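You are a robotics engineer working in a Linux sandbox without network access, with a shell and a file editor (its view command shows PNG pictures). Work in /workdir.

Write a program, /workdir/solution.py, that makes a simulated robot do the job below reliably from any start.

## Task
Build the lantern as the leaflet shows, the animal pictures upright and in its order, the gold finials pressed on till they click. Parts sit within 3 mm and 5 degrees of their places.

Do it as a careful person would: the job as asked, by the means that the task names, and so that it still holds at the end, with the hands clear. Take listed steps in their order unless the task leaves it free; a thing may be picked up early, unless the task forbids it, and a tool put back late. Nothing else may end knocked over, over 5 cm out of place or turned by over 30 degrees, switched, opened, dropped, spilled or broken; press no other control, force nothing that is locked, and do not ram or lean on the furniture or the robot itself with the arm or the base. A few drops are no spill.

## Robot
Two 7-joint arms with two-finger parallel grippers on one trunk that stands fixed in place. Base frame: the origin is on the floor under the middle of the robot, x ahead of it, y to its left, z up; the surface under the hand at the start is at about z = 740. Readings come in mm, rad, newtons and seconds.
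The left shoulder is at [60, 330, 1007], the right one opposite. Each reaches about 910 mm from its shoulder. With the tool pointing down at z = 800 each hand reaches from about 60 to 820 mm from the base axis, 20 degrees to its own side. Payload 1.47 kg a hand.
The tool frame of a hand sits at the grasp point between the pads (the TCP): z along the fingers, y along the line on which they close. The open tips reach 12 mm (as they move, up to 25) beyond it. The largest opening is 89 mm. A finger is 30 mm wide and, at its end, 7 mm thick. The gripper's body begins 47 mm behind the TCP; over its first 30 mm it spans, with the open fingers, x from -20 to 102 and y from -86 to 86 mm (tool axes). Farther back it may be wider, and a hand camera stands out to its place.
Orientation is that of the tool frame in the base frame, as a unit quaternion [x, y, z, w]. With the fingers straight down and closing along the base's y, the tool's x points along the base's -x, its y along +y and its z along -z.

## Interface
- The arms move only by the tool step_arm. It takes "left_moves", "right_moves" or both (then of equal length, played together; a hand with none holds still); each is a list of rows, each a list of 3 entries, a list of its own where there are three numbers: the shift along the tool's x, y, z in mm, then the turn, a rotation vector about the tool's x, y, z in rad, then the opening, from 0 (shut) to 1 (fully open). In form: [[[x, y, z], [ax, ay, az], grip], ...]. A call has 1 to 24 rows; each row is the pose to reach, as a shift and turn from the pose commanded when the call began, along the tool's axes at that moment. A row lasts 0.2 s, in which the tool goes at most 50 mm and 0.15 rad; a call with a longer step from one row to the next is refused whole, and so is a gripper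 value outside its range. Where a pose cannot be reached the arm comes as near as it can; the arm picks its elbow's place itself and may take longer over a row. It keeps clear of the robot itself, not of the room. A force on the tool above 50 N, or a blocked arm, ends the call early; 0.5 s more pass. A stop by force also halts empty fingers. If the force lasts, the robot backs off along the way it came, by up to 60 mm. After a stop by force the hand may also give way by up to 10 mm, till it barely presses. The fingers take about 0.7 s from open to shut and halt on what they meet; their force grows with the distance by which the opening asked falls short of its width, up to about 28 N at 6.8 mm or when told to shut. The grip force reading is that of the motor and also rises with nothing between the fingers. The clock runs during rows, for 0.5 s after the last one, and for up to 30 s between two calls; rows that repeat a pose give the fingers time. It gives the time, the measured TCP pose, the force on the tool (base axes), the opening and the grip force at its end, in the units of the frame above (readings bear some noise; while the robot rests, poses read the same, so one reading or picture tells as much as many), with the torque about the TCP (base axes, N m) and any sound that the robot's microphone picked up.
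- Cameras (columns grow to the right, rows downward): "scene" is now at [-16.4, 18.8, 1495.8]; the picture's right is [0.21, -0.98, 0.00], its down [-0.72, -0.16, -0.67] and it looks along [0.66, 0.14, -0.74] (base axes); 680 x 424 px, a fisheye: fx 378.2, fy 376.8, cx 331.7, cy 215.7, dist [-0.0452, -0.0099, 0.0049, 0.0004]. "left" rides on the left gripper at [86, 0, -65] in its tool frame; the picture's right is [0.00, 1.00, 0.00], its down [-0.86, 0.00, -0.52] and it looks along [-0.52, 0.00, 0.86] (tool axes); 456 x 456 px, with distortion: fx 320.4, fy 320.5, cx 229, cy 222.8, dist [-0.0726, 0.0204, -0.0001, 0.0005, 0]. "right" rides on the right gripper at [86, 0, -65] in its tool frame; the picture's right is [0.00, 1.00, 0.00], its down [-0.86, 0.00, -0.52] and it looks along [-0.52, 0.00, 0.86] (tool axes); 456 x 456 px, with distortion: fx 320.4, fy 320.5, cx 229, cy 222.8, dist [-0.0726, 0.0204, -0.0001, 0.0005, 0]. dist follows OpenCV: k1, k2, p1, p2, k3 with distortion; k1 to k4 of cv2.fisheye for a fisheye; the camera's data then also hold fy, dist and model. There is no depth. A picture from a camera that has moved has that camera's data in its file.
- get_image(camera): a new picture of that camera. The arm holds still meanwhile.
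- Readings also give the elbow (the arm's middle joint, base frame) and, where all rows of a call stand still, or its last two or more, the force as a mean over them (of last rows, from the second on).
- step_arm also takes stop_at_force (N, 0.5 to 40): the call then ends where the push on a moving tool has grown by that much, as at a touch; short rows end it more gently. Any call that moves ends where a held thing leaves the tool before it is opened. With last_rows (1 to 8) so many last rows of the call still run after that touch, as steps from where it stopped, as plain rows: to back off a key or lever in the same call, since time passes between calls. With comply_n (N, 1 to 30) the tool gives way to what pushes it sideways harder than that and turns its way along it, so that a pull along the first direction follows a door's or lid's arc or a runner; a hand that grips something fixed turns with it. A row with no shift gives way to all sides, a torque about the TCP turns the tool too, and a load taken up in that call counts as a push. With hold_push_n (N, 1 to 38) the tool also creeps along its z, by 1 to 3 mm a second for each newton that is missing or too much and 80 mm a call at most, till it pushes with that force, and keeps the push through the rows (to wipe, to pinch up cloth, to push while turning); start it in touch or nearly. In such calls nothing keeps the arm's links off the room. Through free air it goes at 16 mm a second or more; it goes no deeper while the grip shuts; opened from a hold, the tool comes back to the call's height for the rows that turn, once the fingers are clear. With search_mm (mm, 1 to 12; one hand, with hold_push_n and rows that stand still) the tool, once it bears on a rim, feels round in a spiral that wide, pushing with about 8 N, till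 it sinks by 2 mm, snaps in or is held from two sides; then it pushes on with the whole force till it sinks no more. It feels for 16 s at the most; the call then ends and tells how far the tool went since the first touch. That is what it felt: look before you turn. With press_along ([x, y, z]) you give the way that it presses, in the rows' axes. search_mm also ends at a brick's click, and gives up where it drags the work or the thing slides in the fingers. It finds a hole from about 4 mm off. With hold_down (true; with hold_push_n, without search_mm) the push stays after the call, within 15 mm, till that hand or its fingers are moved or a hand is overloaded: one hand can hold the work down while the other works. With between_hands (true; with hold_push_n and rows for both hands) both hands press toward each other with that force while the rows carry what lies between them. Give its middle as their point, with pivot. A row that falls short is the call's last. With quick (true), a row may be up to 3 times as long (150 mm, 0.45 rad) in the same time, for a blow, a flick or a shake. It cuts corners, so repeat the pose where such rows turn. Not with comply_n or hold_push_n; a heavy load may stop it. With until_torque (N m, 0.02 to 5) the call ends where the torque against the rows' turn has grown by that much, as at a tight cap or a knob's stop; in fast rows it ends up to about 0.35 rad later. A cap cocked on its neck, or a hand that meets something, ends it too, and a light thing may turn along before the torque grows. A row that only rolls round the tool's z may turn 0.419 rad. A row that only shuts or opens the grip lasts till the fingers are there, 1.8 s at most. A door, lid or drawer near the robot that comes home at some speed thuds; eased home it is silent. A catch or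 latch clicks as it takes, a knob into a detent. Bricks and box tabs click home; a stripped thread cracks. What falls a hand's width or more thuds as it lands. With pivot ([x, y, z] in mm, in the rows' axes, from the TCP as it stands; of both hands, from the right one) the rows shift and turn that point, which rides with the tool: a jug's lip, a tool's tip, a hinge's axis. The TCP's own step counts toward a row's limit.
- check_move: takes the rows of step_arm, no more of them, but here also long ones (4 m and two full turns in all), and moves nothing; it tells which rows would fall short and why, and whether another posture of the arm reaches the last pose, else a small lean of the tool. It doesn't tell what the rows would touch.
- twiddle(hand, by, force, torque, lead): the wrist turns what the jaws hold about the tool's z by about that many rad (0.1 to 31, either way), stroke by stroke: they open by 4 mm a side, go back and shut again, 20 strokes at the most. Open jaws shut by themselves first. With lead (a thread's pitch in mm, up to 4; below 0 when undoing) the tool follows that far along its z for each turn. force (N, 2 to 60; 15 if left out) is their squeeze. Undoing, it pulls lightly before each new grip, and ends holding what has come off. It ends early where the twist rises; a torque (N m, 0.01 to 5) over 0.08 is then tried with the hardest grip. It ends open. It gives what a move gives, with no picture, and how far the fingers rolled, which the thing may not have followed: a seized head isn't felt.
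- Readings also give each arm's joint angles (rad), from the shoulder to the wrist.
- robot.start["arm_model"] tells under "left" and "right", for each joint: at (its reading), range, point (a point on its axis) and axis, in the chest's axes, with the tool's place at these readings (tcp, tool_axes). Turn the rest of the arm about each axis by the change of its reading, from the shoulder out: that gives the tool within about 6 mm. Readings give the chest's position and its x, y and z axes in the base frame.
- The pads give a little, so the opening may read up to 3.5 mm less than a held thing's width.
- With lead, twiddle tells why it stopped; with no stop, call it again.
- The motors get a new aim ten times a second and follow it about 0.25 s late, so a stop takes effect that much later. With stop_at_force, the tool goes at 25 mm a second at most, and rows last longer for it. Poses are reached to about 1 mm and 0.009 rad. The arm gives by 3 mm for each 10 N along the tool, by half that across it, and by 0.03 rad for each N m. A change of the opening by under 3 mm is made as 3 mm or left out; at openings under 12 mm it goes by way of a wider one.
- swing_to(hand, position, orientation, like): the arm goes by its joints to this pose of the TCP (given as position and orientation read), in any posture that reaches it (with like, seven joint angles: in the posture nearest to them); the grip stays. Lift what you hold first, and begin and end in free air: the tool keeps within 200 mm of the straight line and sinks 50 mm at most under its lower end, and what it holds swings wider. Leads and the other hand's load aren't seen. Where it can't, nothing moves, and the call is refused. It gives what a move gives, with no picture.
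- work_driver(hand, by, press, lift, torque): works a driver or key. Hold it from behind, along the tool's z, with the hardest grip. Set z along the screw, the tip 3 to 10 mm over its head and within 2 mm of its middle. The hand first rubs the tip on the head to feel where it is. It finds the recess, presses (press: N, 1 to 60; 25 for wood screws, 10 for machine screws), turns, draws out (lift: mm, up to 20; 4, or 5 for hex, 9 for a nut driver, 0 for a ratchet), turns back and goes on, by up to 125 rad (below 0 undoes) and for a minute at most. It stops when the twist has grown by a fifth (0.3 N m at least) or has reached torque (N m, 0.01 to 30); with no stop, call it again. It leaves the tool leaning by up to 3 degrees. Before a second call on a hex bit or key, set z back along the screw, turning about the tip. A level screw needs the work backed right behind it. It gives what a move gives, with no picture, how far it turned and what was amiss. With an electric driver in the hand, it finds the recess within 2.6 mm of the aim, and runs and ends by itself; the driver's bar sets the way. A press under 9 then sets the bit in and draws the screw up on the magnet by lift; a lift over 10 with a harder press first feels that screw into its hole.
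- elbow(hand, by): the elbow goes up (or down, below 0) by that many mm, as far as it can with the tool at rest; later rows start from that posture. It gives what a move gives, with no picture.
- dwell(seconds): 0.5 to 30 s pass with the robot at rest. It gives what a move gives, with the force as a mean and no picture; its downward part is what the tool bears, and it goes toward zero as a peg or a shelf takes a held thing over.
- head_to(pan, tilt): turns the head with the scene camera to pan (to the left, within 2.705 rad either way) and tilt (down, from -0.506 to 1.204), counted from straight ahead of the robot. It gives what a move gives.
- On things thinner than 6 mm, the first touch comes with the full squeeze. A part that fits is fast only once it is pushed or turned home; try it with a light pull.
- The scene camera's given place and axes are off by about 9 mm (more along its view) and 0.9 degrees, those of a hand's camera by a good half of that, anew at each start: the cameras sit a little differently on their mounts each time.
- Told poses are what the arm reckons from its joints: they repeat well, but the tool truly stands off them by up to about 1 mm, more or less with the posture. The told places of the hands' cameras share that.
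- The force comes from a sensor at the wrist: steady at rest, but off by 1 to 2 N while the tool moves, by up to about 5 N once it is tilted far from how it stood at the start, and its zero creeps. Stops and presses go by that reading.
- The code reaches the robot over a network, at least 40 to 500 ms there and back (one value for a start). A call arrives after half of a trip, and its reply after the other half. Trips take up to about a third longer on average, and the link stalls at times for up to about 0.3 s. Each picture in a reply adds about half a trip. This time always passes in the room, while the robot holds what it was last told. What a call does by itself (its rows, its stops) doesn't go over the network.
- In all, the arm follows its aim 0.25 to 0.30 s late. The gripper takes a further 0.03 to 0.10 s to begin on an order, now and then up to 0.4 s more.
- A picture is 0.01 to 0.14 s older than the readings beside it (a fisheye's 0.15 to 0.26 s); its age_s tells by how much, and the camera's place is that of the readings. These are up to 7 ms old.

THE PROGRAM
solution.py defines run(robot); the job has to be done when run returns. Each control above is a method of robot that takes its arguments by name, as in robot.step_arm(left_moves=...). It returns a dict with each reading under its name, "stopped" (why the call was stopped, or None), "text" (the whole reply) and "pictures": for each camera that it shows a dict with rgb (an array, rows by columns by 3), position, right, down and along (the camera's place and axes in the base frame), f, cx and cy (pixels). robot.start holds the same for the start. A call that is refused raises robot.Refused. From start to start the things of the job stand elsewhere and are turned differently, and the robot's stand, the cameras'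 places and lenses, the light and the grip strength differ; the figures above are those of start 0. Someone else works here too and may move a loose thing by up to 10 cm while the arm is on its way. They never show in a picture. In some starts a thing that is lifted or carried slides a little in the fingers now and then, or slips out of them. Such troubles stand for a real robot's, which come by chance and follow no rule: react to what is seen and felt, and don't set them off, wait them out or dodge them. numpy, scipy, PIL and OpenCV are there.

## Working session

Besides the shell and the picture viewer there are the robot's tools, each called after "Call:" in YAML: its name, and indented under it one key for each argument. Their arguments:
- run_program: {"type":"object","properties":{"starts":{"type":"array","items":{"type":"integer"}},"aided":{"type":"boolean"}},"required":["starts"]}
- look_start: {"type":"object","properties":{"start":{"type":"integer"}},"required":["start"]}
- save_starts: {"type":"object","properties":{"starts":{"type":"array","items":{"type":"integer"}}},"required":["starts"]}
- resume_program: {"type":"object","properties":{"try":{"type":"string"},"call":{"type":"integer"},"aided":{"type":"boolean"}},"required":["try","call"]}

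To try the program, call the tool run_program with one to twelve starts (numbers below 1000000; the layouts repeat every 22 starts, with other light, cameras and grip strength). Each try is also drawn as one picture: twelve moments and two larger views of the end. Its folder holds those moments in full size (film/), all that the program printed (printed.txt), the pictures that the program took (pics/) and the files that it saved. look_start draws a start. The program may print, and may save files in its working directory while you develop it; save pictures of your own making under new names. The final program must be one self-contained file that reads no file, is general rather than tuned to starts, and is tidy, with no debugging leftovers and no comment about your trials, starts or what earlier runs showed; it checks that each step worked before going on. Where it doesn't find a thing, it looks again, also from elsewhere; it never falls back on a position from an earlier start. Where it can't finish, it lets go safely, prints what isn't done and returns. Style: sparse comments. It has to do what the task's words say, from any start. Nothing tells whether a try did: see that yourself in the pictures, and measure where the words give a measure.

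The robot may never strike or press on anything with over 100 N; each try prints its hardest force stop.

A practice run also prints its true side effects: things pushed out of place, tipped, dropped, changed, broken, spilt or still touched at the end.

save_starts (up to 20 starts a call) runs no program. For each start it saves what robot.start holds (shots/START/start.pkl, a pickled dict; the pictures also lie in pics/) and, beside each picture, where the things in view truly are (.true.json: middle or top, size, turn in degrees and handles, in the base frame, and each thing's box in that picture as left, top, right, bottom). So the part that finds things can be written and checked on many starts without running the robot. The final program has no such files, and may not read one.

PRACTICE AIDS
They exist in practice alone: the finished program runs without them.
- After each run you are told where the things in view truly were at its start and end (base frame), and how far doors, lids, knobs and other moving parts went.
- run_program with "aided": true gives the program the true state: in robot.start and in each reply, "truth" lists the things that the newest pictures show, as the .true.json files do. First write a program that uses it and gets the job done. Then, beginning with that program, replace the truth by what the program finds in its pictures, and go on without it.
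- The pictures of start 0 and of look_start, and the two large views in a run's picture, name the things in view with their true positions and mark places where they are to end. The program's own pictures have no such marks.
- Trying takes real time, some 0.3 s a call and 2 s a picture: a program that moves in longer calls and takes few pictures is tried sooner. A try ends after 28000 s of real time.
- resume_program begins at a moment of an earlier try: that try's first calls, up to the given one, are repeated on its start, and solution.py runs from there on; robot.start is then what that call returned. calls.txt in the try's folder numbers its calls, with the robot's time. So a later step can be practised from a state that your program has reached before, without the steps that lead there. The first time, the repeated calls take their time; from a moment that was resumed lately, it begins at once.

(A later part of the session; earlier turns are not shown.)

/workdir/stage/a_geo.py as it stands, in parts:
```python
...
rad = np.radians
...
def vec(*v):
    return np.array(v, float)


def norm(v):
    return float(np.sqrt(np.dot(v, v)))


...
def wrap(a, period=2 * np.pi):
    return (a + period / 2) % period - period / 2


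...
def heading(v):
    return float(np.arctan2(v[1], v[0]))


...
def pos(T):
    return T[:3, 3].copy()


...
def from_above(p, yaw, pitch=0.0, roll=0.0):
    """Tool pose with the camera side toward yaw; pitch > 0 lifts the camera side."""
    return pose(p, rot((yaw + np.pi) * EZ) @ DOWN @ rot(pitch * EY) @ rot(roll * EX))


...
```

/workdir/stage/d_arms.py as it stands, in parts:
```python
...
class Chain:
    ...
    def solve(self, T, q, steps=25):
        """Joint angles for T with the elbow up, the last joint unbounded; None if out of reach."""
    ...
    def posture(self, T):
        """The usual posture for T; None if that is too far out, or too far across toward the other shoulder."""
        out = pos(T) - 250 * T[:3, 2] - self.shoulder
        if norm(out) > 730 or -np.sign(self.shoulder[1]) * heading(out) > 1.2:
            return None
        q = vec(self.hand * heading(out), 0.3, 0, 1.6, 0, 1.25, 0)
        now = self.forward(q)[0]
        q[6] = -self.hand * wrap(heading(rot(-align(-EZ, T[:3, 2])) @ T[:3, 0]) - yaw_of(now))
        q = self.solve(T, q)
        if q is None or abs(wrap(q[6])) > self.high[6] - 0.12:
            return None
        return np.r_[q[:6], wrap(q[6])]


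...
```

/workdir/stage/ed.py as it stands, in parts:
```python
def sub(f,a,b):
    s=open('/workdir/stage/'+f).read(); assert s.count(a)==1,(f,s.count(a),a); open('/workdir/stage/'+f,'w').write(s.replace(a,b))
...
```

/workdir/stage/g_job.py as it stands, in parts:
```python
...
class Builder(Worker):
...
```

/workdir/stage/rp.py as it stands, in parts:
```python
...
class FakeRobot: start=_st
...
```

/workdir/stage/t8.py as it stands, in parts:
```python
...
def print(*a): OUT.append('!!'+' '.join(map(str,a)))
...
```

```bash
cd /workdir/stage && sed -n 271,520p g_job.py; cat x_dev.py
```

```text
        """Take the part, which the hold expects to be at the pose `planned`."""
        arm, giver, relative = hold.arm, self.bot.other(hold.arm), inv(planned) @ hold.T
        part.failed.append(hold)
        hover, views = raised(part.T @ relative @ hold.grip, HOVER), []
        inward = np.sign(hover[:3, 1] @ (arm.chain.shoulder - pos(hover)))
        # From straight above, a pane shows only its edge.
        for aside in (45 * inward, 0) if kind.shape in PANES.values() else (0,):
            self.travel(arm, hover @ shift(y=aside))
            arm.jaws(kind.opening)
            views.append(self.look(arm))
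        T = self.locate(kind, part, views)
        distance, bend = apart(part.T @ relative @ hold.grip, T @ relative @ hold.grip)
        tool = T @ relative @ hold.grip
        if giver.part is not part:
            part.T = part.home = T
            if distance > 15 or bend > 0.25 or self.room(arm, part).stance(arm, tool, kind.opening, HOVER) == np.inf:
                raise Trouble('it lies otherwise than it seemed')
        arm.move(raised(tool, HOVER - 12), step=6)
        if arm.feel(tool, 5, 5):
            arm.withdraw(60 * EZ)
            raise Trouble('the fingers met something on their way down')
        arm.jaws(0)
        wedged = tilt_of(relative) > 0.1 and 1.5 < arm.gap - kind.width < 8
        if abs(arm.gap - kind.width) > 1.5 + kind.width / 15 and not wedged:
            arm.jaws(kind.opening)
            arm.withdraw(HOVER * EZ)
            raise Trouble('the fingers missed it')
        if giver.part is part:
            giver.let_go(kind.opening)
            giver.withdraw(-HOVER * giver.at[:3, 2])
        gripped = T if wedged else T @ relative
        gripped = raised(gripped, (apply(T, kind.shape.middle) - apply(gripped, kind.shape.middle))[2])
        off = inv(tool) @ arm.at
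        arm.part, arm.width, part.failed = part, arm.gap, []
        arm.grip = inv(gripped) @ tool @ pose(pos(off) * (1, 0, 1), rot(rotvec(off[:3, :3]) * EY))
        arm.withdraw(HOVER * EZ)
        if wedged:
            self.put_aside(kind, arm, self.room(arm).spots(kind))
            raise Trouble('it had to be fetched out to get a straight grip')

    def lower(self, arm, goal, height, force):
        """Bring the held part down on its goal from a height till it bears; gives how far above the goal it is."""
        tool = goal @ arm.grip
        start = raised(arm.at, above(tool[2, 3] + height + 9 - arm.at[2, 3]))
        arm.send([start] + between(start, raised(tool, height + 9), 8) + [raised(tool, height + h) for h in (7, 5)])
        arm.feel(raised(tool, -10), force, 2.5 if height > 70 else 1.3)
        return arm.part.T[2, 3] - goal[2, 3]

    def bearing_end(self, arm):
        """Lean a little on a part that has caught: 1 or -1 for the end of its x axis that bears, else 0."""
        force, moment = arm.force, arm.moment
        arm.feel(raised(arm.aim, -4), 15, 2)
        push = max(arm.force[2] - force[2], 2)
        point = pos(arm.at) + 1000 * cross(EZ, arm.moment - moment) / push
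        end = apply(inv(arm.part.T), point)[0]
        return np.sign(end) * (abs(end) > 20)

    def feel_in(self, kind, arm, goal, ledge, push):
        """Lower the held part to its goal, trying around it while it catches on the ledge; gives its height."""
        guess, height, looked = Guess(), arm.part.T[2, 3] - goal[2, 3] - 9, np.inf
        for _ in range(20):
            offset = guess.best()
            height = self.lower(arm, goal @ shift(*offset), height, push)
            # Deep in the socket's chamfer a firmer push takes a post in; elsewhere it would tilt it in the fingers.
            if kind.shape is POST and 0.6 * ledge < height < ledge + 1.3:
                arm.feel(raised(arm.at, -height - 10), 8, 1.3)
                height = arm.part.T[2, 3] - goal[2, 3]
            if height < 0.6 * ledge:
                return height
            if height < kind.may_slide and abs(height - looked) > 3:
                if self.has_slid(arm, height, ledge):
                    return height
                looked = height
            guess.missed(offset, self.bearing_end(arm) if kind.shape is RAIL else 0)
        arm.withdraw(LOOK * EZ)
        raise Trouble('it does not go in')

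    def set_down(self, kind, arm, T):
        part = arm.part
        self.travel(arm, raised(T, 45) @ arm.grip)
        self.feel_in(kind, arm, T, 14, 3.5)
        arm.let_go(kind.release)
        part.T = T
        arm.withdraw(HOVER * EZ)

    def put_aside(self, kind, arm, spots):
        """Put the held part down on the first of the spots where that works; a spot is a list of poses."""
        room = self.room(arm)
        for poses in spots[:5]:
            hold = min((room.hold(kind, arm, arm.grip, T, HOVER) for T in poses), key=lambda h: h.cost)
            try:
                if hold.cost < 10:
                    return self.set_down(kind, arm, hold.T)
            except Lost:
                raise
            except Trouble as trouble:
                print('putting it down:', trouble)
        raise Trouble('there is no place to put it down')

    def seat(self, kind, arm, place):
        """Feel the held part into its place and let go; tells whether it surely went all the way."""
        part = arm.part
        self.travel(arm, raised(self.base.T @ place, kind.entry + LOOK) @ arm.grip)
        goal = self.measure_lantern(self.look(arm)) @ place
        height = self.feel_in(kind, arm, goal, kind.ledge, kind.push)
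        if height > 2.5:
            arm.feel(raised(arm.at, -height - 12), 12, 2.5)
            height = part.T[2, 3] - goal[2, 3]
        arm.let_go(kind.release)
        self.built[part], part.T = place, self.base.T @ place
        arm.withdraw(HOVER * EZ)
        return abs(height) < 2.5

    def press(self, part, near, forces, clicks):
        """Press on a built-in part with the shut fingertips, harder each time, till there is one more click.

        Gives the arm that did it, and how far the part then stands above its place.
        """
        low, high = max(part.shape.blocks, key=lambda b: b[1, 2])
        top = apply(part.T, np.r_[(low + high)[:2] / 2, high[2]])
        room, options = Room(self.world, self.bot.arms, self.world.groups(part)), []
        for arm, spin in product(self.bot.arms, rad(np.arange(0, 360, 30))):
            T = from_above(top, heading(top - arm.chain.shoulder) + spin) @ shift(z=-reach_of_tips(0))
            cost = room.stance(arm, T, 0, 50) + abs(np.sin(spin)) - np.cos(spin) / 4 + 2 * (arm is not near)
            options.append((cost, arm, T))
        cost, arm, T = min(options, key=lambda option: option[0])
        if cost == np.inf:
            raise Trouble('the fingertips cannot get at it')
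        arm.jaws(0)
        self.travel(arm, raised(T, 40))
        height = 25
        for force in (*forces, 0):
            arm.send([raised(arm.at, 3), raised(T, height + 10), raised(T, height + 7), raised(T, height + 5)])
            arm.feel(raised(T, -9), 3, 2.5)
            height = arm.at[2, 3] - T[2, 3]
            if not force or height < MISSING or self.bot.clicks > clicks:
                break
            arm.feel(raised(arm.at, -50), force, 2)
        arm.withdraw(50 * EZ)
        return arm, height

    def secure(self, kind, part, arm, sure, clicks):
        """Check a part that has been let go at its place, and press it home where that is needed."""
        if kind.shape is FINIAL:
            arm, height = self.press(part, arm, (15, 25, 35, 40), clicks)
        elif self.shows(part, self.look(arm)) and sure:
            return
        else:
            arm, height = self.press(part, arm, (10,), self.bot.clicks)
        if MISSING < height < 3.5:
            self.measure_lantern(self.look(arm))
            if kind.shape is FINIAL and self.bot.clicks == clicks:
                print('a finial was pressed as hard as can be, but was not heard to click')
            return
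        print('it stands too high' if height > 0 else 'it is not at its place')
        del self.built[part]
        part.T = raised(part.T, height)
        if height < 0:
            self.world.things.remove(part)

    def vacant(self, kind):
        taken = [place for part, place in self.built.items() if part.shape is kind.shape]
        return [place for place in kind.places if all(apart(place, other)[0] > 10 for other in taken)]

    def install(self, kind):
        """Bring one part to a vacant place; gives what `secure` needs to know."""
        if not self.loose(kind):
            self.sweep()
        if not self.loose(kind):
            raise Trouble('it is not to be seen')
        B = self.base.T
        part, holds = plan(self.world, self.bot.arms, kind, self.loose(kind), [B @ place for place in self.vacant(kind)])
        if not holds[0].arm.part:
            self.take(kind, part, holds[0], part.T)
        for down, again in zip(holds[1::2], holds[2::2]):
            if kind.shape in PANES.values():
                self.travel(down.arm, down.T @ down.arm.grip)
            else:
                self.set_down(kind, down.arm, down.T)
            self.take(kind, part, again, down.T)
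        arm, clicks = holds[-1].arm, self.bot.clicks
        return part, arm, self.seat(kind, arm, inv(B) @ holds[-1].T), clicks

    def recover(self, kind, trouble, tries):
        holder = next((arm for arm in self.bot.arms if arm.part), None)
        if isinstance(trouble, Lost) and trouble.part is self.base:
            self.seek_lantern()
        elif isinstance(trouble, Lost) and not holder:
            self.seek(kind, trouble.part)
        elif holder and tries % 2 == 0 and kind.shape is not POST:
            self.put_aside(kind, holder, [[holder.part.home]] + ([] if kind.topples else self.room(holder).spots(kind)))
        elif not holder and tries % 3 == 0:
            for part in self.loose(kind):
                self.seek(kind, part)

    def persist(self, name, step, *arguments):
        """Carry out a step with a kind of part, putting right what goes wrong."""
        last = None
        for tries in range(10):
            try:
                if last:
                    self.recover(KINDS[name], last, tries)
                return step(KINDS[name], *arguments)
            except Trouble as trouble:
                print('%s: %s' % (name, trouble))
                last = trouble
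        raise last

    def build(self):
        for last in (False, False, True):
            try:
                self.survey()
                break
            except Trouble as trouble:
                print('survey:', trouble)
                if last:
                    raise
        for name, kind in KINDS.items():
            for _ in range(len(kind.places) + 4):
                if self.vacant(kind):
                    self.persist(name, self.secure, *self.persist(name, self.install))
            if self.vacant(kind):
                raise Trouble('the %s does not stay in its place' % name)

    def leave(self):
        """Put down what is still held, take the hands away and tell what isn't done."""
        for arm in sorted(self.bot.arms, key=lambda a: not a.part):
            try:
                if arm.part:
                    kind = next(k for k in KINDS.values() if k.shape is arm.part.shape)
                    self.put_aside(kind, arm, [[arm.part.home]] + self.room(arm).spots(kind))
                self.park(arm)
            except Trouble as trouble:
                print('%s arm: %s' % (arm.name, trouble))
        undone = ['%d x %s' % (len(self.vacant(kind)), name) for name, kind in KINDS.items() if self.vacant(kind)]
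        print('not built in: ' + ', '.join(undone) if undone else 'the lantern is built')


def run(robot):
    builder = Builder(robot)
    try:
        builder.build()
    except Trouble as trouble:
        print('giving up:', trouble)
    builder.leave()


# ---- development logging
import pickle, time, traceback
np.set_printoptions(precision=1, suppress=True, linewidth=200)
NAMES = {id(k.shape): n for n, k in KINDS.items()}
NAMES.update({id(globals()[n]): n for n in ('BASE', 'LEAFLET', 'CARTON', 'PAD', 'RACK', 'STAND', 'REST', 'POST_ROW')})
DEV = dict(n=0, truth=[], looks=[], t0=time.time(), depth=0, out=None, pics=0)
def P(*a):
    if DEV['out'] is None: DEV['out'] = open('log.txt', 'w')
    _print(*a, file=DEV['out'], flush=True)
import builtins
_print = builtins.print
def print(*a):
    P('!!', *a); _print(*a)
def wrapm(cls, name):
    def deco(f):
        orig = getattr(cls, name)
        setattr(cls, name, lambda *a, **k: f(orig, *a, **k))
    return deco
def err(shape, T):
    key = NAMES[id(shape)]; m = apply(T, shape.middle)
    c = [t for t in DEV['truth'] if key in t['name'] and 'stand' not in t['name'] and 'rack' not in t['name'] and 'rest' not in t['name']]
    if not c: return ''
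    t = min(c, key=lambda t: norm(np.array(t['centre']) - m))
    return 'ERR %s' % (m - t['centre'] + (0, 0, 13 * (key == 'candle')))
class Spy:
    def __init__(s, robot): s.r = robot; s.start = robot.start; s.Refused = robot.Refused
    def __getattr__(s, name):
        def call(**kw):
            DEV['n'] += 1
            try: r = getattr(s.r, name)(**kw)
            except s.Refused as e: P(' REFUSED', name, e); raise
            if name == 'get_image':
                t = r.get('truth'); DEV['truth'] = (t['things'] if isinstance(t, dict) else t) or []; DEV['pic'] = r['pictures'][kw['camera']]
            elif name not in ('dwell', 'head_to') or 'heard' in r['text']:
                h = 'right' if 'right_moves' in kw or kw.get('hand') == 'right' else 'left'
                rows = kw.get(h + '_moves', [])
                extra = ' | '.join(l for l in r['text'].split('\n') if l and not l.startswith(('left', 'right', 'time_s', 'chest', 'head')))[:200]
                st = r['stopped'] or ''
                P('  ', DEV['n'], name[:5], h[0], len(rows), kw.get('stop_at_force', ''), 't%.0f' % r['time_s'], np.array(r[h + '_position']), 'F', np.array(r[h + '_force']),
                  'g', r[h + '_finger_gap'], 'STOP' if 'force on the tool changed' in st else st, '' if st and 'heard' not in extra else extra)
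            return r
        return call
@wrapm(Worker, 'look')
def _(orig, s, arm=None):
    v = orig(s, arm)
    pic = dict(DEV['pic']); pic['rgb'] = cv2.imencode('.png', np.ascontiguousarray(pic['rgb']))[1]
    DEV['looks'].append(dict(n=DEV['n'], cam=arm.name if arm else 'scene', pic=pic, told=v.told, hands=v.hands, camera=dict(v.camera.__dict__), truth=DEV['truth'],
        things=[(NAMES[id(t.shape)], t.T.copy(), s.built.get(t)) for t in s.world.things], table=(s.world.low, s.world.high),
        held=[s.world.things.index(a.part) if a.part else None for a in s.bot.arms], q=[a.q for a in s.bot.arms]))
    P(' look', len(DEV['looks']) - 1, arm.name if arm else 'scene', 'call', DEV['n'])
    return v
@wrapm(World, 'find')
def _(orig, s, views, shape, *a, **k):
    DEV['depth'] += 1; r = orig(s, views, shape, *a, **k); DEV['depth'] -= 1
    P(' find', NAMES[id(shape)], [('%.2f' % sc, *np.round(pos(T)[:2]).astype(int).tolist()) for sc, T in r])
    return r
@wrapm(World, 'fit')
def _(orig, s, views, shape, starts, *a, **k):
    f, T = orig(s, views, shape, starts, *a, **k)
    if not DEV['depth']:
        import sys
        D = inv(starts[0]) @ T
        P(' FIT', sys._getframe(2).f_code.co_name, NAMES[id(shape)], '%.2f %d' % (f.score, f.count), 'moved', apply(T, shape.middle) - apply(starts[0], shape.middle),
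          'deg', np.degrees(rotvec(D[:3, :3])), 'swell %.2f' % f.swell, err(shape, T))
    return f, T
_Fit = Fit
class Fit(_Fit):
    def __init__(s, *a, **k):
        _Fit.__init__(s, *a, **k); DEV['fit'] = s
@wrapm(Worker, 'measure_lantern')
def _(orig, s, view, *a):
    try: return orig(s, view, *a)
    finally:
        f = DEV['fit']; P(' LANTERN %.2f %d' % (f.score, f.count), f.x[:3], '%.2f deg' % np.degrees(f.x[3]), 'swell %.2f' % f.swell, '->', pos(s.base.T)[:2], '%.2f' % np.degrees(yaw_of(s.base.T)))
@wrapm(Worker, 'has_slid')
def _(orig, s, arm, height, ledge):
    DEV['ev'] = []; r = orig(s, arm, height, ledge); P(' SLID', r, np.array(DEV['ev']), err(arm.part.shape, arm.part.T)); return r
@wrapm(Sight, 'evidence')
def _(orig, s, *a):
    r = orig(s, *a); DEV.setdefault('ev', []).append(r.max()); return r
@wrapm(Worker, 'calibrate')
def _(orig, s, arm, views):
    try: return orig(s, arm, views)
    finally:
        f = DEV['fit']; P(' CAL', arm.name, '%.2f %d' % (f.score, f.count), f.x[:3], np.degrees(f.x[3:6]).round(2).tolist(), 'spread', f.spread[:3].round(2).tolist(), np.degrees(f.spread[3:6]).round(2).tolist(),
          'base', pos(s.base.T)[:2], 'z %.2f yaw %.2f swell %.2f' % (f.x[8], np.degrees(yaw_of(s.base.T)), f.swell))
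@wrapm(World, 'find_table')
def _(orig, s, v):
    orig(s, v); P(' table', s.low, s.high)
@wrapm(Builder, 'lower')
def _(orig, s, arm, goal, height, force, *a):
    r = orig(s, arm, goal, height, force, *a); P(' LOWER', NAMES[id(arm.part.shape)], 'from %.0f short %.1f' % (height, r), 'off', pos(arm.part.T)[:2] - pos(goal)[:2]); return r
@wrapm(Builder, 'bearing_end')
def _(orig, s, arm):
    m = arm.moment; r = orig(s, arm); P(' END', r, (arm.moment - m).round(2).tolist()); return r
@wrapm(Guess, 'missed')
def _(orig, s, offset, end):
    orig(s, offset, end); P(' MISSED', offset, 'next', s.best())
@wrapm(Builder, 'press')
def _(orig, s, part, *a):
    c = s.bot.clicks; r = orig(s, part, *a); P(' PRESS', NAMES[id(part.shape)], r[0].name, 'height %.1f clicks' % r[1], s.bot.clicks - c); return r
@wrapm(Builder, 'shows')
def _(orig, s, part, *a):
    r = orig(s, part, *a)
    if not r: P(' NOT SHOWN')
    return r
_plan = plan
def plan(world, arms, kind, parts, places):
    t = time.time(); part, holds = _plan(world, arms, kind, parts, places)
    P('PLAN', NAMES[id(kind.shape)], pos(part.T)[:2].round(), '->', pos(holds[-1].T)[:2].round(), ['%s%d:%.1f' % (h.arm.name[0], ([g[1] is h.grip for g in kind.grips] + [True]).index(True), h.cost) for h in holds],
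      '%.0fs' % (time.time() - t), 'call', DEV['n'], 'real %.0f' % (time.time() - DEV['t0']))
    return part, holds
_run = run
def run(robot):
    DEV.update(n=0, truth=[], looks=[], t0=time.time(), depth=0, out=None)
    try: _run(Spy(robot))
    except Exception: P(traceback.format_exc()); _print('EXCEPTION')
    finally:
        P('END real %.0f calls %d' % (time.time() - DEV['t0'], DEV['n'])); pickle.dump(DEV['looks'], open('looks.pkl', 'wb'))
```

```bash
cd /workdir/stage && for f in t8.py t16.py rp.py exp4.py ed.py ../sm.py; do echo "#### $f"; cat $f; done; ls ../runs | tail -30; nproc
```

```text
#### t8.py
exec(open('/workdir/stage/rp.py').read())
import time,builtins
WORLDS=pickle.load(open(glob.glob('/workdir/**/worlds.pkl',recursive=True)[0],'rb'))
OUT=[]
def print(*a): OUT.append('!!'+' '.join(map(str,a)))
def setq(a,q):
    a.q=q; 
    if a.part: a.part.T=a.at@inv(a.grip)
def send(a,poses,**o):
    q=a.q
    for T in poses:
        q=a.chain.solve(T,q)
        if q is None or abs(q[6])>3.12: raise Trouble('FAKE unreachable %s'%pos(T))
    a.at=a.aim=poses[-1]; setq(a,q); a.gap=a.opening or a.bot.w
def swing(a,T,q): a.at=a.aim=T; setq(a,q)
Arm.send=send; Arm.swing=swing
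Worker.look=lambda s,arm=None:None
Worker.locate=lambda s,k,p,v:p.T
Worker.measure_lantern=lambda s,v:s.base.T
Worker.shows=lambda s,p,v:True
Worker.seek=lambda s,k,p:None
def lower(s,arm,goal,h,f): arm.move(goal@arm.grip); return 0
Builder.lower=lower
_feel=Arm.feel
def feel(a,goal,force,step):
    if force==3: a.move(raised(goal,9)); a.bot.clicks+=1; return True
    return _feel(a,goal,force,step)
Arm.feel=feel
_plan=plan
def plan(world,arms,kind,parts,places):
    arms[0].bot.w=kind.width
    part,h=_plan(world,arms,kind,parts,places)
    d=['%s%d:%.0f'%(x.arm.name[0],([g[1] is x.grip for g in kind.grips]+[True]).index(True),x.cost+y.cost) for x,y in zip(h[::2],h[1::2])]
    if len(d)>1 or h[0].cost+h[1].cost>4.5: OUT.append(NAMES[id(kind.shape)][:3]+' '+'>'.join(d))
    return part,h
def one(i):
    t0=time.time(); OUT.clear(); s=Builder(FakeRobot()); lo,hi,th=WORLDS[i]; s.world.low,s.world.high=lo,hi
    for n,T in th: s.world.add(SHAPES[n],T)
    s.base=s.world.things[0]; s.built={s.base:np.eye(4)}; s.unexplored=[]; s.survey=lambda:None
    try: s.build()
    except Trouble as t: print('FAIL',t)
    s.leave()
    o=[x for k,x in enumerate(OUT) if (k==0 or x!=OUT[k-1]) and 'is built' not in x]
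    return '%d (%d,%d) %.0fs '%(i,*pos(s.base.T)[:2],time.time()-t0)+'|'.join(o)[:420]
if __name__=='__main__':
    from multiprocessing import Pool
    cv2.setNumThreads(1)
    for o in Pool(2).imap(one,[int(a) for a in sys.argv[1:]] or range(22)): builtins.print(o,flush=True)
#### t16.py
from rp import *
d=pickle.load(open('/tmp/route.pkl','rb')); s=Builder(FakeRobot()); s.world.low=d['low']; arm=s.bot.arms[d['name']=='right']
arm.q,arm.aim,arm.at,arm.opening=d['q'],d['aim'],d['aim'],d['opening']; r=Room(s.world,s.bot.arms,d['groups'])
pts,ra=hand_points(round(arm.opening),20); pts=np.vstack([pts,d['load']]); ra=np.r_[ra,np.zeros(len(d['load']))]
cl=lambda q:round(min(r.gaps(arm,q,pts,ra,30)[0].min(),r.gaps(arm,q,pts,ra,30)[1]))
print(pos(arm.aim),arm.aim[:3,2],arm.q,cl(arm.q),'goal',pos(d['goal']),d['goal'][:3,2],arm.chain.posture(d['goal']),cl(arm.chain.posture(d['goal'])),d['low'])
for T,q in ((arm.aim,arm.q),(d['goal'],arm.chain.posture(d['goal']))):
    print([(pos(top).round().tolist(),min(cl(x) for x in ps)) for top,ps in r.lifts(arm,T,q)])
print([cl(q) for q in np.linspace(arm.q,arm.chain.posture(d['goal']),14)])
#### rp.py
import pickle,glob,sys,os,json
import numpy as np
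sys.path.insert(0,'/workdir')
from montage import mont
D=os.path.dirname(os.path.abspath(__file__))
for f in ('a_geo.py','b_vision.py','c_models.py','d_arms.py','e_world.py','f_plan.py','g_job.py'):
    exec(compile(open(D+'/'+f).read(),f,'exec'))
np.set_printoptions(precision=1,suppress=True,linewidth=170)
NAMES={id(k.shape):n for n,k in KINDS.items()}; NAMES.update({id(globals()[n]):n for n in('BASE','LEAFLET','CARTON','PAD','RACK','STAND','REST')})
SHAPES={n:(KINDS[n].shape if n in KINDS else globals()[n]) for n in NAMES.values()}
_st=pickle.load(open('/workdir/shots/0/start.pkl','rb'))
class FakeRobot: start=_st
@lru_cache(8)
def looks(run): return pickle.load(open(glob.glob('/workdir/runs/%s*/looks.pkl'%run)[0],'rb'))
def state(run,i):
    """(worker, view, arm) as at look i"""
    e=looks(run)[i]; w=Builder(FakeRobot()); cam=Camera(); cam.__dict__.update(e['camera'])
    pic=dict(e['pic']); pic['rgb']=cv2.imdecode(pic['rgb'],1)
    w.world.low,w.world.high=e['table']; w.unexplored=[]
    for n,T,place in e['things']:
        t=w.world.add(SHAPES[n],T.copy())
        if n=='BASE': w.base=t
        if place is not None: w.built[t]=place
    for a,h,(blocks,at),q in zip(w.bot.arms,e['held'],e['hands'],e['q']):
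        a.at=a.aim=at; a.q=q; a.gap=a.opening=2*blocks[0][0][1]-2.8*(h is not None and int(run[:3])>22)
        if h is not None: a.part=w.world.things[h]; a.grip=inv(a.part.T)@at
    hands=[(finger_blocks(a.gap+2.8*bool(a.part))+BODY*(a.name!=e['cam']),a.at) for a in w.bot.arms]
    v=View(pic,e['told'],cam,hands); v.truth=e['truth']
    return w,v,{a.name:a for a in w.bot.arms}.get(e['cam'])
def truth(v,shape,T):
    key=NAMES[id(shape)]; m=apply(T,shape.middle)
    c=[t for t in v.truth if key in t['name']]
    return min(c,key=lambda t:norm(np.array(t['centre'])-m)) if c else None
def bgr(view,gamma=0.7): return (255*(np.clip(view.rgb[...,::-1],0,255)/255)**gamma).astype(np.uint8).copy()
def upright(view,im): return im if view.fisheye else im[::-1,::-1].copy()
def draw(sights,Ts,zoom=3,pad=20,crop=True,reach=3,chan=False):
    view=sights[0].view; im=bgr(view)
    if chan: im=cv2.cvtColor(np.uint8(np.clip(view.channel(sights[0].shape.colour)*170,0,255)),cv2.COLOR_GRAY2BGR)
    im=cv2.resize(im,None,fx=zoom,fy=zoom,interpolation=cv2.INTER_CUBIC); alluv=[np.zeros((0,2))]
    for s,T in zip(sights,Ts):
        M=inv(view.T)@T; s.measure(M,reach)
        if not len(s.points): continue
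        uv=view.pixels(apply(M,s.points)); r=s.errors(M); alluv.append(uv)
        for p,d,w in zip(uv,r,s.weight):
            c=(0,255,0) if abs(d)<0.6 and w>0.1 else (0,255,255) if abs(d)<1.2 and w>0.1 else (255,0,255) if w>0.1 else (255,128,0)
            cv2.circle(im,tuple(np.rint((p+0.5)*zoom-0.5).astype(int)),0 if zoom<2 else 1,c,-1)
    uv=np.vstack(alluv)
    if crop and len(uv):
        a=np.maximum((uv.min(0)-pad)*zoom,0).astype(int); b=((uv.max(0)+pad)*zoom).astype(int)
        im=im[a[1]:b[1],a[0]:b[0]]
    return upright(view,im)
def wire(v,groups,im=None,zoom=1,col=(0,255,0)):
    im=cv2.resize(bgr(v),None,fx=zoom,fy=zoom,interpolation=cv2.INTER_CUBIC) if im is None else im
    for blocks,T in groups:
        for b in blocks:
            C=apply(inv(v.T)@T,corners(b))
            for i in range(8):
                for k in (1,2,4):
                    if not i&k:
                        P=C[i]+(C[i|k]-C[i])*np.linspace(0,1,12)[:,None]; P=P[(P[:,2]>5)&(np.hypot(P[:,0],P[:,1])<(1.2 if not v.fisheye else 3)*P[:,2])]
                        if len(P)>1: cv2.polylines(im,[np.rint((v.pixels(P)+0.5)*zoom-0.5).astype(np.int32)],False,col,1)
    return im
def row(ims,out='/workdir/pics/t.png'):
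    h=max(i.shape[0] for i in ims); cv2.imwrite(out,np.hstack([cv2.copyMakeBorder(i,0,h-i.shape[0],0,4,0) for i in ims]))
def grid(run,idx,cols=6,size=300,out='/workdir/pics/t.png'):
    ims=[]
    for i in idx:
        w,v,a=state(run,i); im=upright(v,bgr(v)); ims.append(cv2.resize(im,(size,size*im.shape[0]//im.shape[1]),interpolation=cv2.INTER_AREA))
    mont(ims,out,cols,labels=list(idx))
FITS=[]; _Fit=Fit
class Fit(_Fit):
    def __init__(s,*a,**k): _Fit.__init__(s,*a,**k); FITS.append(s)
#### exp4.py


def _run(robot):
    s = Builder(robot)
    s.survey()
    posts, panes = s.loose(KINDS['post']), [(n, s.loose(KINDS[n])[0]) for n in ('rabbit', 'dog')]
    jobs = [('post', p) for p in posts] if abs(s.base.T[1, 3] - 100) > 20 else panes
    drops = 0
    for k in range(20):
        name, part = jobs[k % len(jobs)]
        kind = KINDS[name]
        try:
            _, holds = plan(s.world, s.bot.arms, kind, [part], [s.base.T @ kind.places[0]])
            arm = holds[0].arm
            s.take(kind, part, holds[0], part.T)
            s.travel(arm, raised(holds[1].T, kind.entry + LOOK) @ arm.grip)
            s.travel(arm, raised(part.home, 45) @ arm.grip)
            h = s.feel_in(kind, arm, part.home, 14, 3.5)
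            arm.let_go(kind.release); part.T = part.home; arm.withdraw(HOVER * EZ)
            P('CARRY', k, name, 'height %.1f' % h)
        except Trouble as t:
            where = part.middle
            s.views_around(part.middle)
            print(k, name, t, 'at', where, 'home', apply(part.home, kind.shape.middle), [(x['centre']) for x in DEV['truth'] if name in x['name'] and 'rack' not in x['name']])
            jobs.remove((name, part)); drops += 1
            if drops > 1 or any(a.part for a in s.bot.arms):
                break
#### ed.py
def sub(f,a,b):
    s=open('/workdir/stage/'+f).read(); assert s.count(a)==1,(f,s.count(a),a); open('/workdir/stage/'+f,'w').write(s.replace(a,b))
def cut(f,a,b,new):
    """replace from start of a up to (not including) b"""
    s=open('/workdir/stage/'+f).read(); i=s.index(a); j=s.index(b,i) if b else len(s); open('/workdir/stage/'+f,'w').write(s[:i]+new+s[j:])
#### ../sm.py
import sys,re,glob
for d in sorted(sum([glob.glob('/workdir/runs/%s*'%a) for a in sys.argv[1:]],[])):
    out=[];cur=None
    for l in open(d+'/log.txt'):
        w=l.split()
        if not w: continue
        if w[0]=='PLAN': out.append(' '+w[1][:3]+('*' if l.count("'")>4 else ''))
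        elif w[0]=='LOWER': out.append(':%.0f'%float(w[5]))
        elif w[0]=='PRESS': out.append('P%.0f%s'%(float(w[4]),'c'*int(w[6])))
        elif w[0]=='SLID': out.append('S'+w[1][0]+re.search(r'\[.*?\]',l).group(0).replace(' ',','))
        elif w[0]=='NOT': out.append('?')
        elif w[0]=='REFUSED': out.append('R')
        elif w[0]=='!!': out.append('<'+' '.join(w[1:])[:44].split(': ')[-1][:22]+'>')
        elif w[0]=='END' and w[1]=='real': out.append(' '+w[2]+'s')
        elif w[0]=='Traceback': out.append(' EXC')
    print(d.split('/')[-1],''.join(out).replace(':-0',':0'))
024_start103
025_start103
026_start0
027_start0
027_start101
027_start103
028_start9
029_start0
029_start103
029_start9
030_start0
031_start0
031_start101
031_start11
031_start9
032_start1013
032_start1036
032_start1059
032_start1082
033_start2204
033_start2205
033_start2206
033_start2207
033_start2208
033_start2210
034_start0
035_start103
035_start1036
035_start2204
035_start2205
2
```

```bash
cd /workdir/stage && cat > t17.py <<'EOF'
from rp import *
s=Builder(FakeRobot()); rng=np.random.default_rng(0); R=[]
for i in range(3000):
    arm=s.bot.arms[i%2]
    p=vec(rng.uniform(250,850),rng.uniform(-400,600),rng.uniform(760,1100))
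    T=from_above(p,rng.uniform(-3.14,3.14),rad(rng.choice([0,15,-15,30,-30,-45,-60])))
    q=arm.chain.posture(T)
    if q is None: continue
    out = pos(T) - 250 * T[:3, 2] - arm.chain.shoulder
    R.append([q[0]-arm.chain.hand*heading(out),*q[1:6],np.hypot(*out[:2]),norm(out)])
R=np.array(R); np.set_printoptions(precision=2)
print(len(R)); 
for k,n in enumerate('dq0 q1 q2 q3 q4 q5 rad dist'.split()): print(n,np.percentile(R[:,k],[0,0.5,2,10,50,90,98,99.5,100]))
print(R[(np.abs(R[:,0])>0.5)|(np.abs(R[:,2])>0.4)][:40])
EOF
python3 t17.py
```

```text
1453
dq0 [-1.67 -0.44 -0.2  -0.04 -0.    0.04  0.24  0.43  1.53]
q1 [-1.37 -1.12 -0.85 -0.42  0.31  0.89  1.09  1.24  1.33]
q2 [-1.39 -0.52 -0.18 -0.07  0.    0.08  0.19  0.44  1.42]
q3 [0.54 0.59 0.68 0.99 1.87 2.64 2.93 3.04 3.12]
q4 [-2.49 -1.86 -1.26 -0.62  0.    0.76  1.4   1.95  2.22]
q5 [-0.76 -0.45 -0.02  0.45  1.06  1.68  2.06  2.3   2.65]
rad [127.   168.76 210.22 305.61 517.07 668.63 698.56 713.16 717.86]
dist [182.62 208.73 263.13 344.23 543.58 687.77 712.77 719.6  721.47]
[[ -0.3    0.59   0.44   2.16   0.53  -0.05 470.08 470.82]
 [ -0.63   0.64   0.88   2.11   0.76  -0.26 463.05 463.38]
 [ -0.45   1.19   0.64   1.65  -0.21  -0.47 539.36 551.51]
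 [  0.45   0.9   -0.61   1.86   0.08  -0.48 515.75 516.79]
 [ -0.56  -0.61   0.28   2.75  -0.71  -0.1  245.17 309.39]
 [ -0.57   0.47   0.78   2.19   0.7   -0.24 447.04 449.94]
 [ -0.39   0.79   0.44   2.16  -0.15  -0.74 433.25 437.49]
 [  0.39   1.07  -0.82   1.4   -0.62  -0.09 604.08 604.13]
 [  0.32   0.8   -0.58   1.73  -0.83   0.03 552.74 552.9 ]
 [  0.66  -0.47  -0.39   3.12   0.76  -0.07 197.97 201.39]
 [ -0.51  -0.32   0.17   2.95  -1.92   0.42 197.67 197.74]
 [  1.53  -0.38  -1.39   2.68   0.15  -0.51 311.38 325.98]
 [  0.24   0.64  -0.46   1.8   -1.04   0.07 532.84 533.4 ]
 [ -0.26   0.35   0.43   2.06   0.83  -0.03 473.56 483.34]
 [ -1.67  -0.97   1.42   2.93  -0.49  -0.76 235.62 237.52]
 [ -0.38   0.48   0.54   2.08   0.53  -0.17 479.77 483.05]
 [  0.33   0.97  -0.47   1.73   0.06  -0.49 536.09 538.94]
 [  0.34   1.25  -0.58   1.42   0.15  -0.38 579.66 590.26]
 [  1.    -0.47  -0.77   2.92   0.63  -0.28 245.62 258.17]
 [  0.5    0.61  -0.63   2.2   -0.23  -0.34 454.52 454.53]
 [  0.41   0.84  -0.54   2.04  -0.18  -0.41 480.   484.68]
 [ -0.94  -0.48   0.84   3.07  -0.08  -0.63 197.8  209.67]
 [ -0.27   0.22   0.41   1.98   0.63  -0.12 464.45 502.89]
 [ -0.63   0.78   0.89   2.07   0.67  -0.27 475.33 475.65]
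 [ -0.31  -0.03   0.44   2.63   0.66  -0.28 327.21 339.73]]
```

```bash
cd /workdir/stage && cat > /tmp/e1.py <<'EOF'
from ed import *
sub('d_arms.py',"""        q = self.solve(T, q)
        if q is None or abs(wrap(q[6])) > self.high[6] - 0.12:
            return None""","""        usual, q = q, self.solve(T, q)
        if q is None or np.abs(q - usual)[[0, 2]].max() > 0.5 or abs(wrap(q[6])) > self.high[6] - 0.12:
            return None""")
EOF
PYTHONPATH=. python3 /tmp/e1.py && mkdir -p ../old/v4 && cp *.py ../old/v4/ && (timeout 3000 python3 t8.py > /tmp/t8.out 2>&1 &) ; sleep 1; echo started
```

```text
started
```

```bash
cd /workdir && cat start0/pics/000_scene.true.json 2>/dev/null | head -50; ls start0/pics; ls runs/035_start103 runs/035_start103/film; grep -h '!!' runs/035*/log.txt; grep -h '!!' runs/03[23]*/log.txt
```

```text
000_left.json
000_left.png
000_right.json
000_right.png
000_scene.json
000_scene.png
runs/035_start103:
calls.txt
film
film.png
log.txt
looks.pkl
pics
printed.txt
solution.py

runs/035_start103/film:
00_0s.png
01_27s.png
02_54s.png
03_91s.png
04_174s.png
05_217s.png
06_304s.png
07_376s.png
08_521s.png
09_715s.png
10_794s.png
11_884s.png
!! 8 rabbit it went astray at [679.5 559.5 870.5] home [679.  559.4 794.9] [[683.0, 560.0, 794.0]]
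!! 15 dog it went astray at [ 640.6  310.6 1020.5] home [693.9 453.9 794. ] [[649.0, 353.0, 753.0]]
!! 10 post it went astray at [687.3 392.1 902.6] home [686.6 391.8 827.9] [[675.0, 441.0, 828.0], [687.0, 392.0, 828.0], [700.0, 344.0, 828.0], [714.0, 296.0, 828.0]]
!! 1 post it went astray at [ 623.8  314.4 1031.5] home [685.2 341.9 828. ] [[685.0, 442.0, 828.0], [685.0, 392.0, 828.0], [628.0, 307.0, 819.0], [686.0, 293.0, 828.0]]
!! rail: the fingers missed it
!! rail: it went astray
!! the lantern is built
!! dog: it went astray
!! it is not at its place
!! it is not at its place
!! dog: it does not go in
!! dog: it does not go in
!! dog: it does not go in
!! dog: it does not go in
!! dog: it does not go in
!! dog: it does not go in
!! dog: it does not go in
!! dog: it does not go in
!! dog: it does not go in
!! dog: it does not go in
!! giving up: it does not go in
!! left arm: it does not go in
!! not built in: 1 x dog, 1 x cat, 1 x bear, 4 x rail, 1 x frame, 4 x finial, 1 x roof
!! finial: it lies otherwise than it seemed
!! the lantern is built
!! skipped a view: no free way for the right arm
!! skipped a view: no free way for the right arm
!! skipped a view: no free way for the right arm
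!! skipped a view: no free way for the right arm
!! skipped a view: no free way for the right arm
!! skipped a view: no free way for the right arm
!! rail: it went astray
!! finial: the right arm fell 126 mm short
!! finial: the right arm fell 126 mm short
!! finial: the right arm fell 126 mm short
!! finial: it lies otherwise than it seemed
!! finial: it lies otherwise than it seemed
!! the lantern is built
!! frame: it went astray
!! finial: it lies otherwise than it seemed
!! finial: the right arm fell 35 mm short
!! finial: the right arm fell 33 mm short
!! finial: the right arm fell 35 mm short
!! finial: it lies otherwise than it seemed
!! finial: the right arm fell 95 mm short
!! finial: the right arm fell 94 mm short
!! finial: the right arm fell 100 mm short
!! finial: the right arm fell 98 mm short
!! finial: the right arm fell 100 mm short
!! finial: the right arm fell 101 mm short
!! finial: the right arm fell 100 mm short
!! finial: the right arm fell 101 mm short
!! finial: the right arm fell 101 mm short
!! giving up: the right arm fell 101 mm short
!! not built in: 1 x finial, 1 x roof
!! candle: it went astray
!! the lantern is built
!! finial: it lies otherwise than it seemed
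!! finial: the fingers met something on their way down
!! finial: the fingers missed it
!! finial: the fingers missed it
!! finial: the fingers missed it
!! finial: the fingers missed it
!! finial: the fingers missed it
!! finial: the fingers missed it
!! finial: the fingers missed it
!! finial: the fingers missed it
!! the lantern is built
!! bear: it lies otherwise than it seemed
!! finial: it lies otherwise than it seemed
!! finial: it lies otherwise than it seemed
!! the lantern is built
!! post: it does not go in
!! the lantern is built
```

View /workdir/start0/pics/000_scene.png

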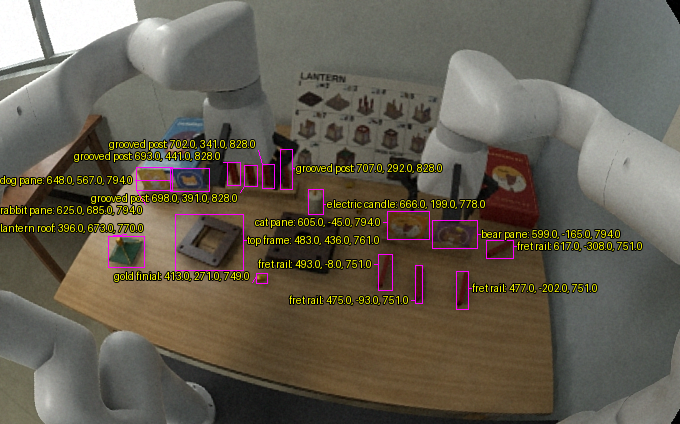

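```bash
cd /workdir && python3 - <<'EOF'
import glob,collections,numpy as np
S=collections.defaultdict(list)
for d in sorted(glob.glob('runs/03[1235]*')):
    L=[l.split() for l in open(d+'/log.txt') if l.startswith(' FIT locate')]
    for a,b in zip(L[::2],L[1::2]): S[b[2]].append((float(a[3]),float(b[3]),int(b[4])))
for k,v in S.items():
    v=np.array(v); print(k,len(v),'first',np.percentile(v[:,0],[0,5,25,50]).round(2),'close',np.percentile(v[:,1],[0,5,10,25,50]).round(2),'n',np.percentile(v[:,2],[0,50]))
EOF
cat /tmp/t8.out; grep -h table runs/033*/log.txt | awk 'NR%2==0'
```

```text
candle 14 first [0.01 0.5  0.82 0.84] close [0.25 0.52 0.66 0.73 0.78] n [ 41.  134.5]
post 112 first [0.79 0.83 0.92 0.94] close [0.71 0.81 0.83 0.86 0.88] n [ 78. 129.]
rabbit 18 first [0.66 0.75 0.82 0.88] close [0.85 0.87 0.88 0.9  0.93] n [321.  377.5]
dog 27 first [0.44 0.7  0.92 0.93] close [0.75 0.78 0.79 0.86 0.89] n [102. 350.]
cat 15 first [0.71 0.75 0.86 0.89] close [0.69 0.76 0.8  0.85 0.9 ] n [257. 332.]
bear 19 first [0.65 0.71 0.86 0.92] close [0.68 0.7  0.72 0.81 0.84] n [238. 346.]
rail 51 first [0.   0.76 0.86 0.94] close [0.17 0.78 0.79 0.84 0.89] n [ 28. 186.]
frame 13 first [0.71 0.75 0.79 0.8 ] close [0.51 0.53 0.54 0.6  0.68] n [375. 435.]
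finial 97 first [0.   0.59 0.68 0.71] close [0.   0.57 0.61 0.66 0.7 ] n [ 0. 44.]
roof 13 first [0.02 0.57 0.94 0.95] close [0.01 0.32 0.58 0.84 0.94] n [  3. 223.]
0 (539,198) 128s fin l1:0>l5:2|fin l4:1>r2:4|fin l9:7>l5:2
1 (540,100) 137s fin l5:6|fin l0:0>l5:2
 table [ 180. -436.] [1048.  864.]
 table [ 188. -588.] [1016.  696.]
 table [ 164. -476.] [984. 796.]
 table [ 184. -488.] [1044.  824.]
 table [ 176. -512.] [1028.  788.]
 table [ 180. -444.] [1036.  848.]
```

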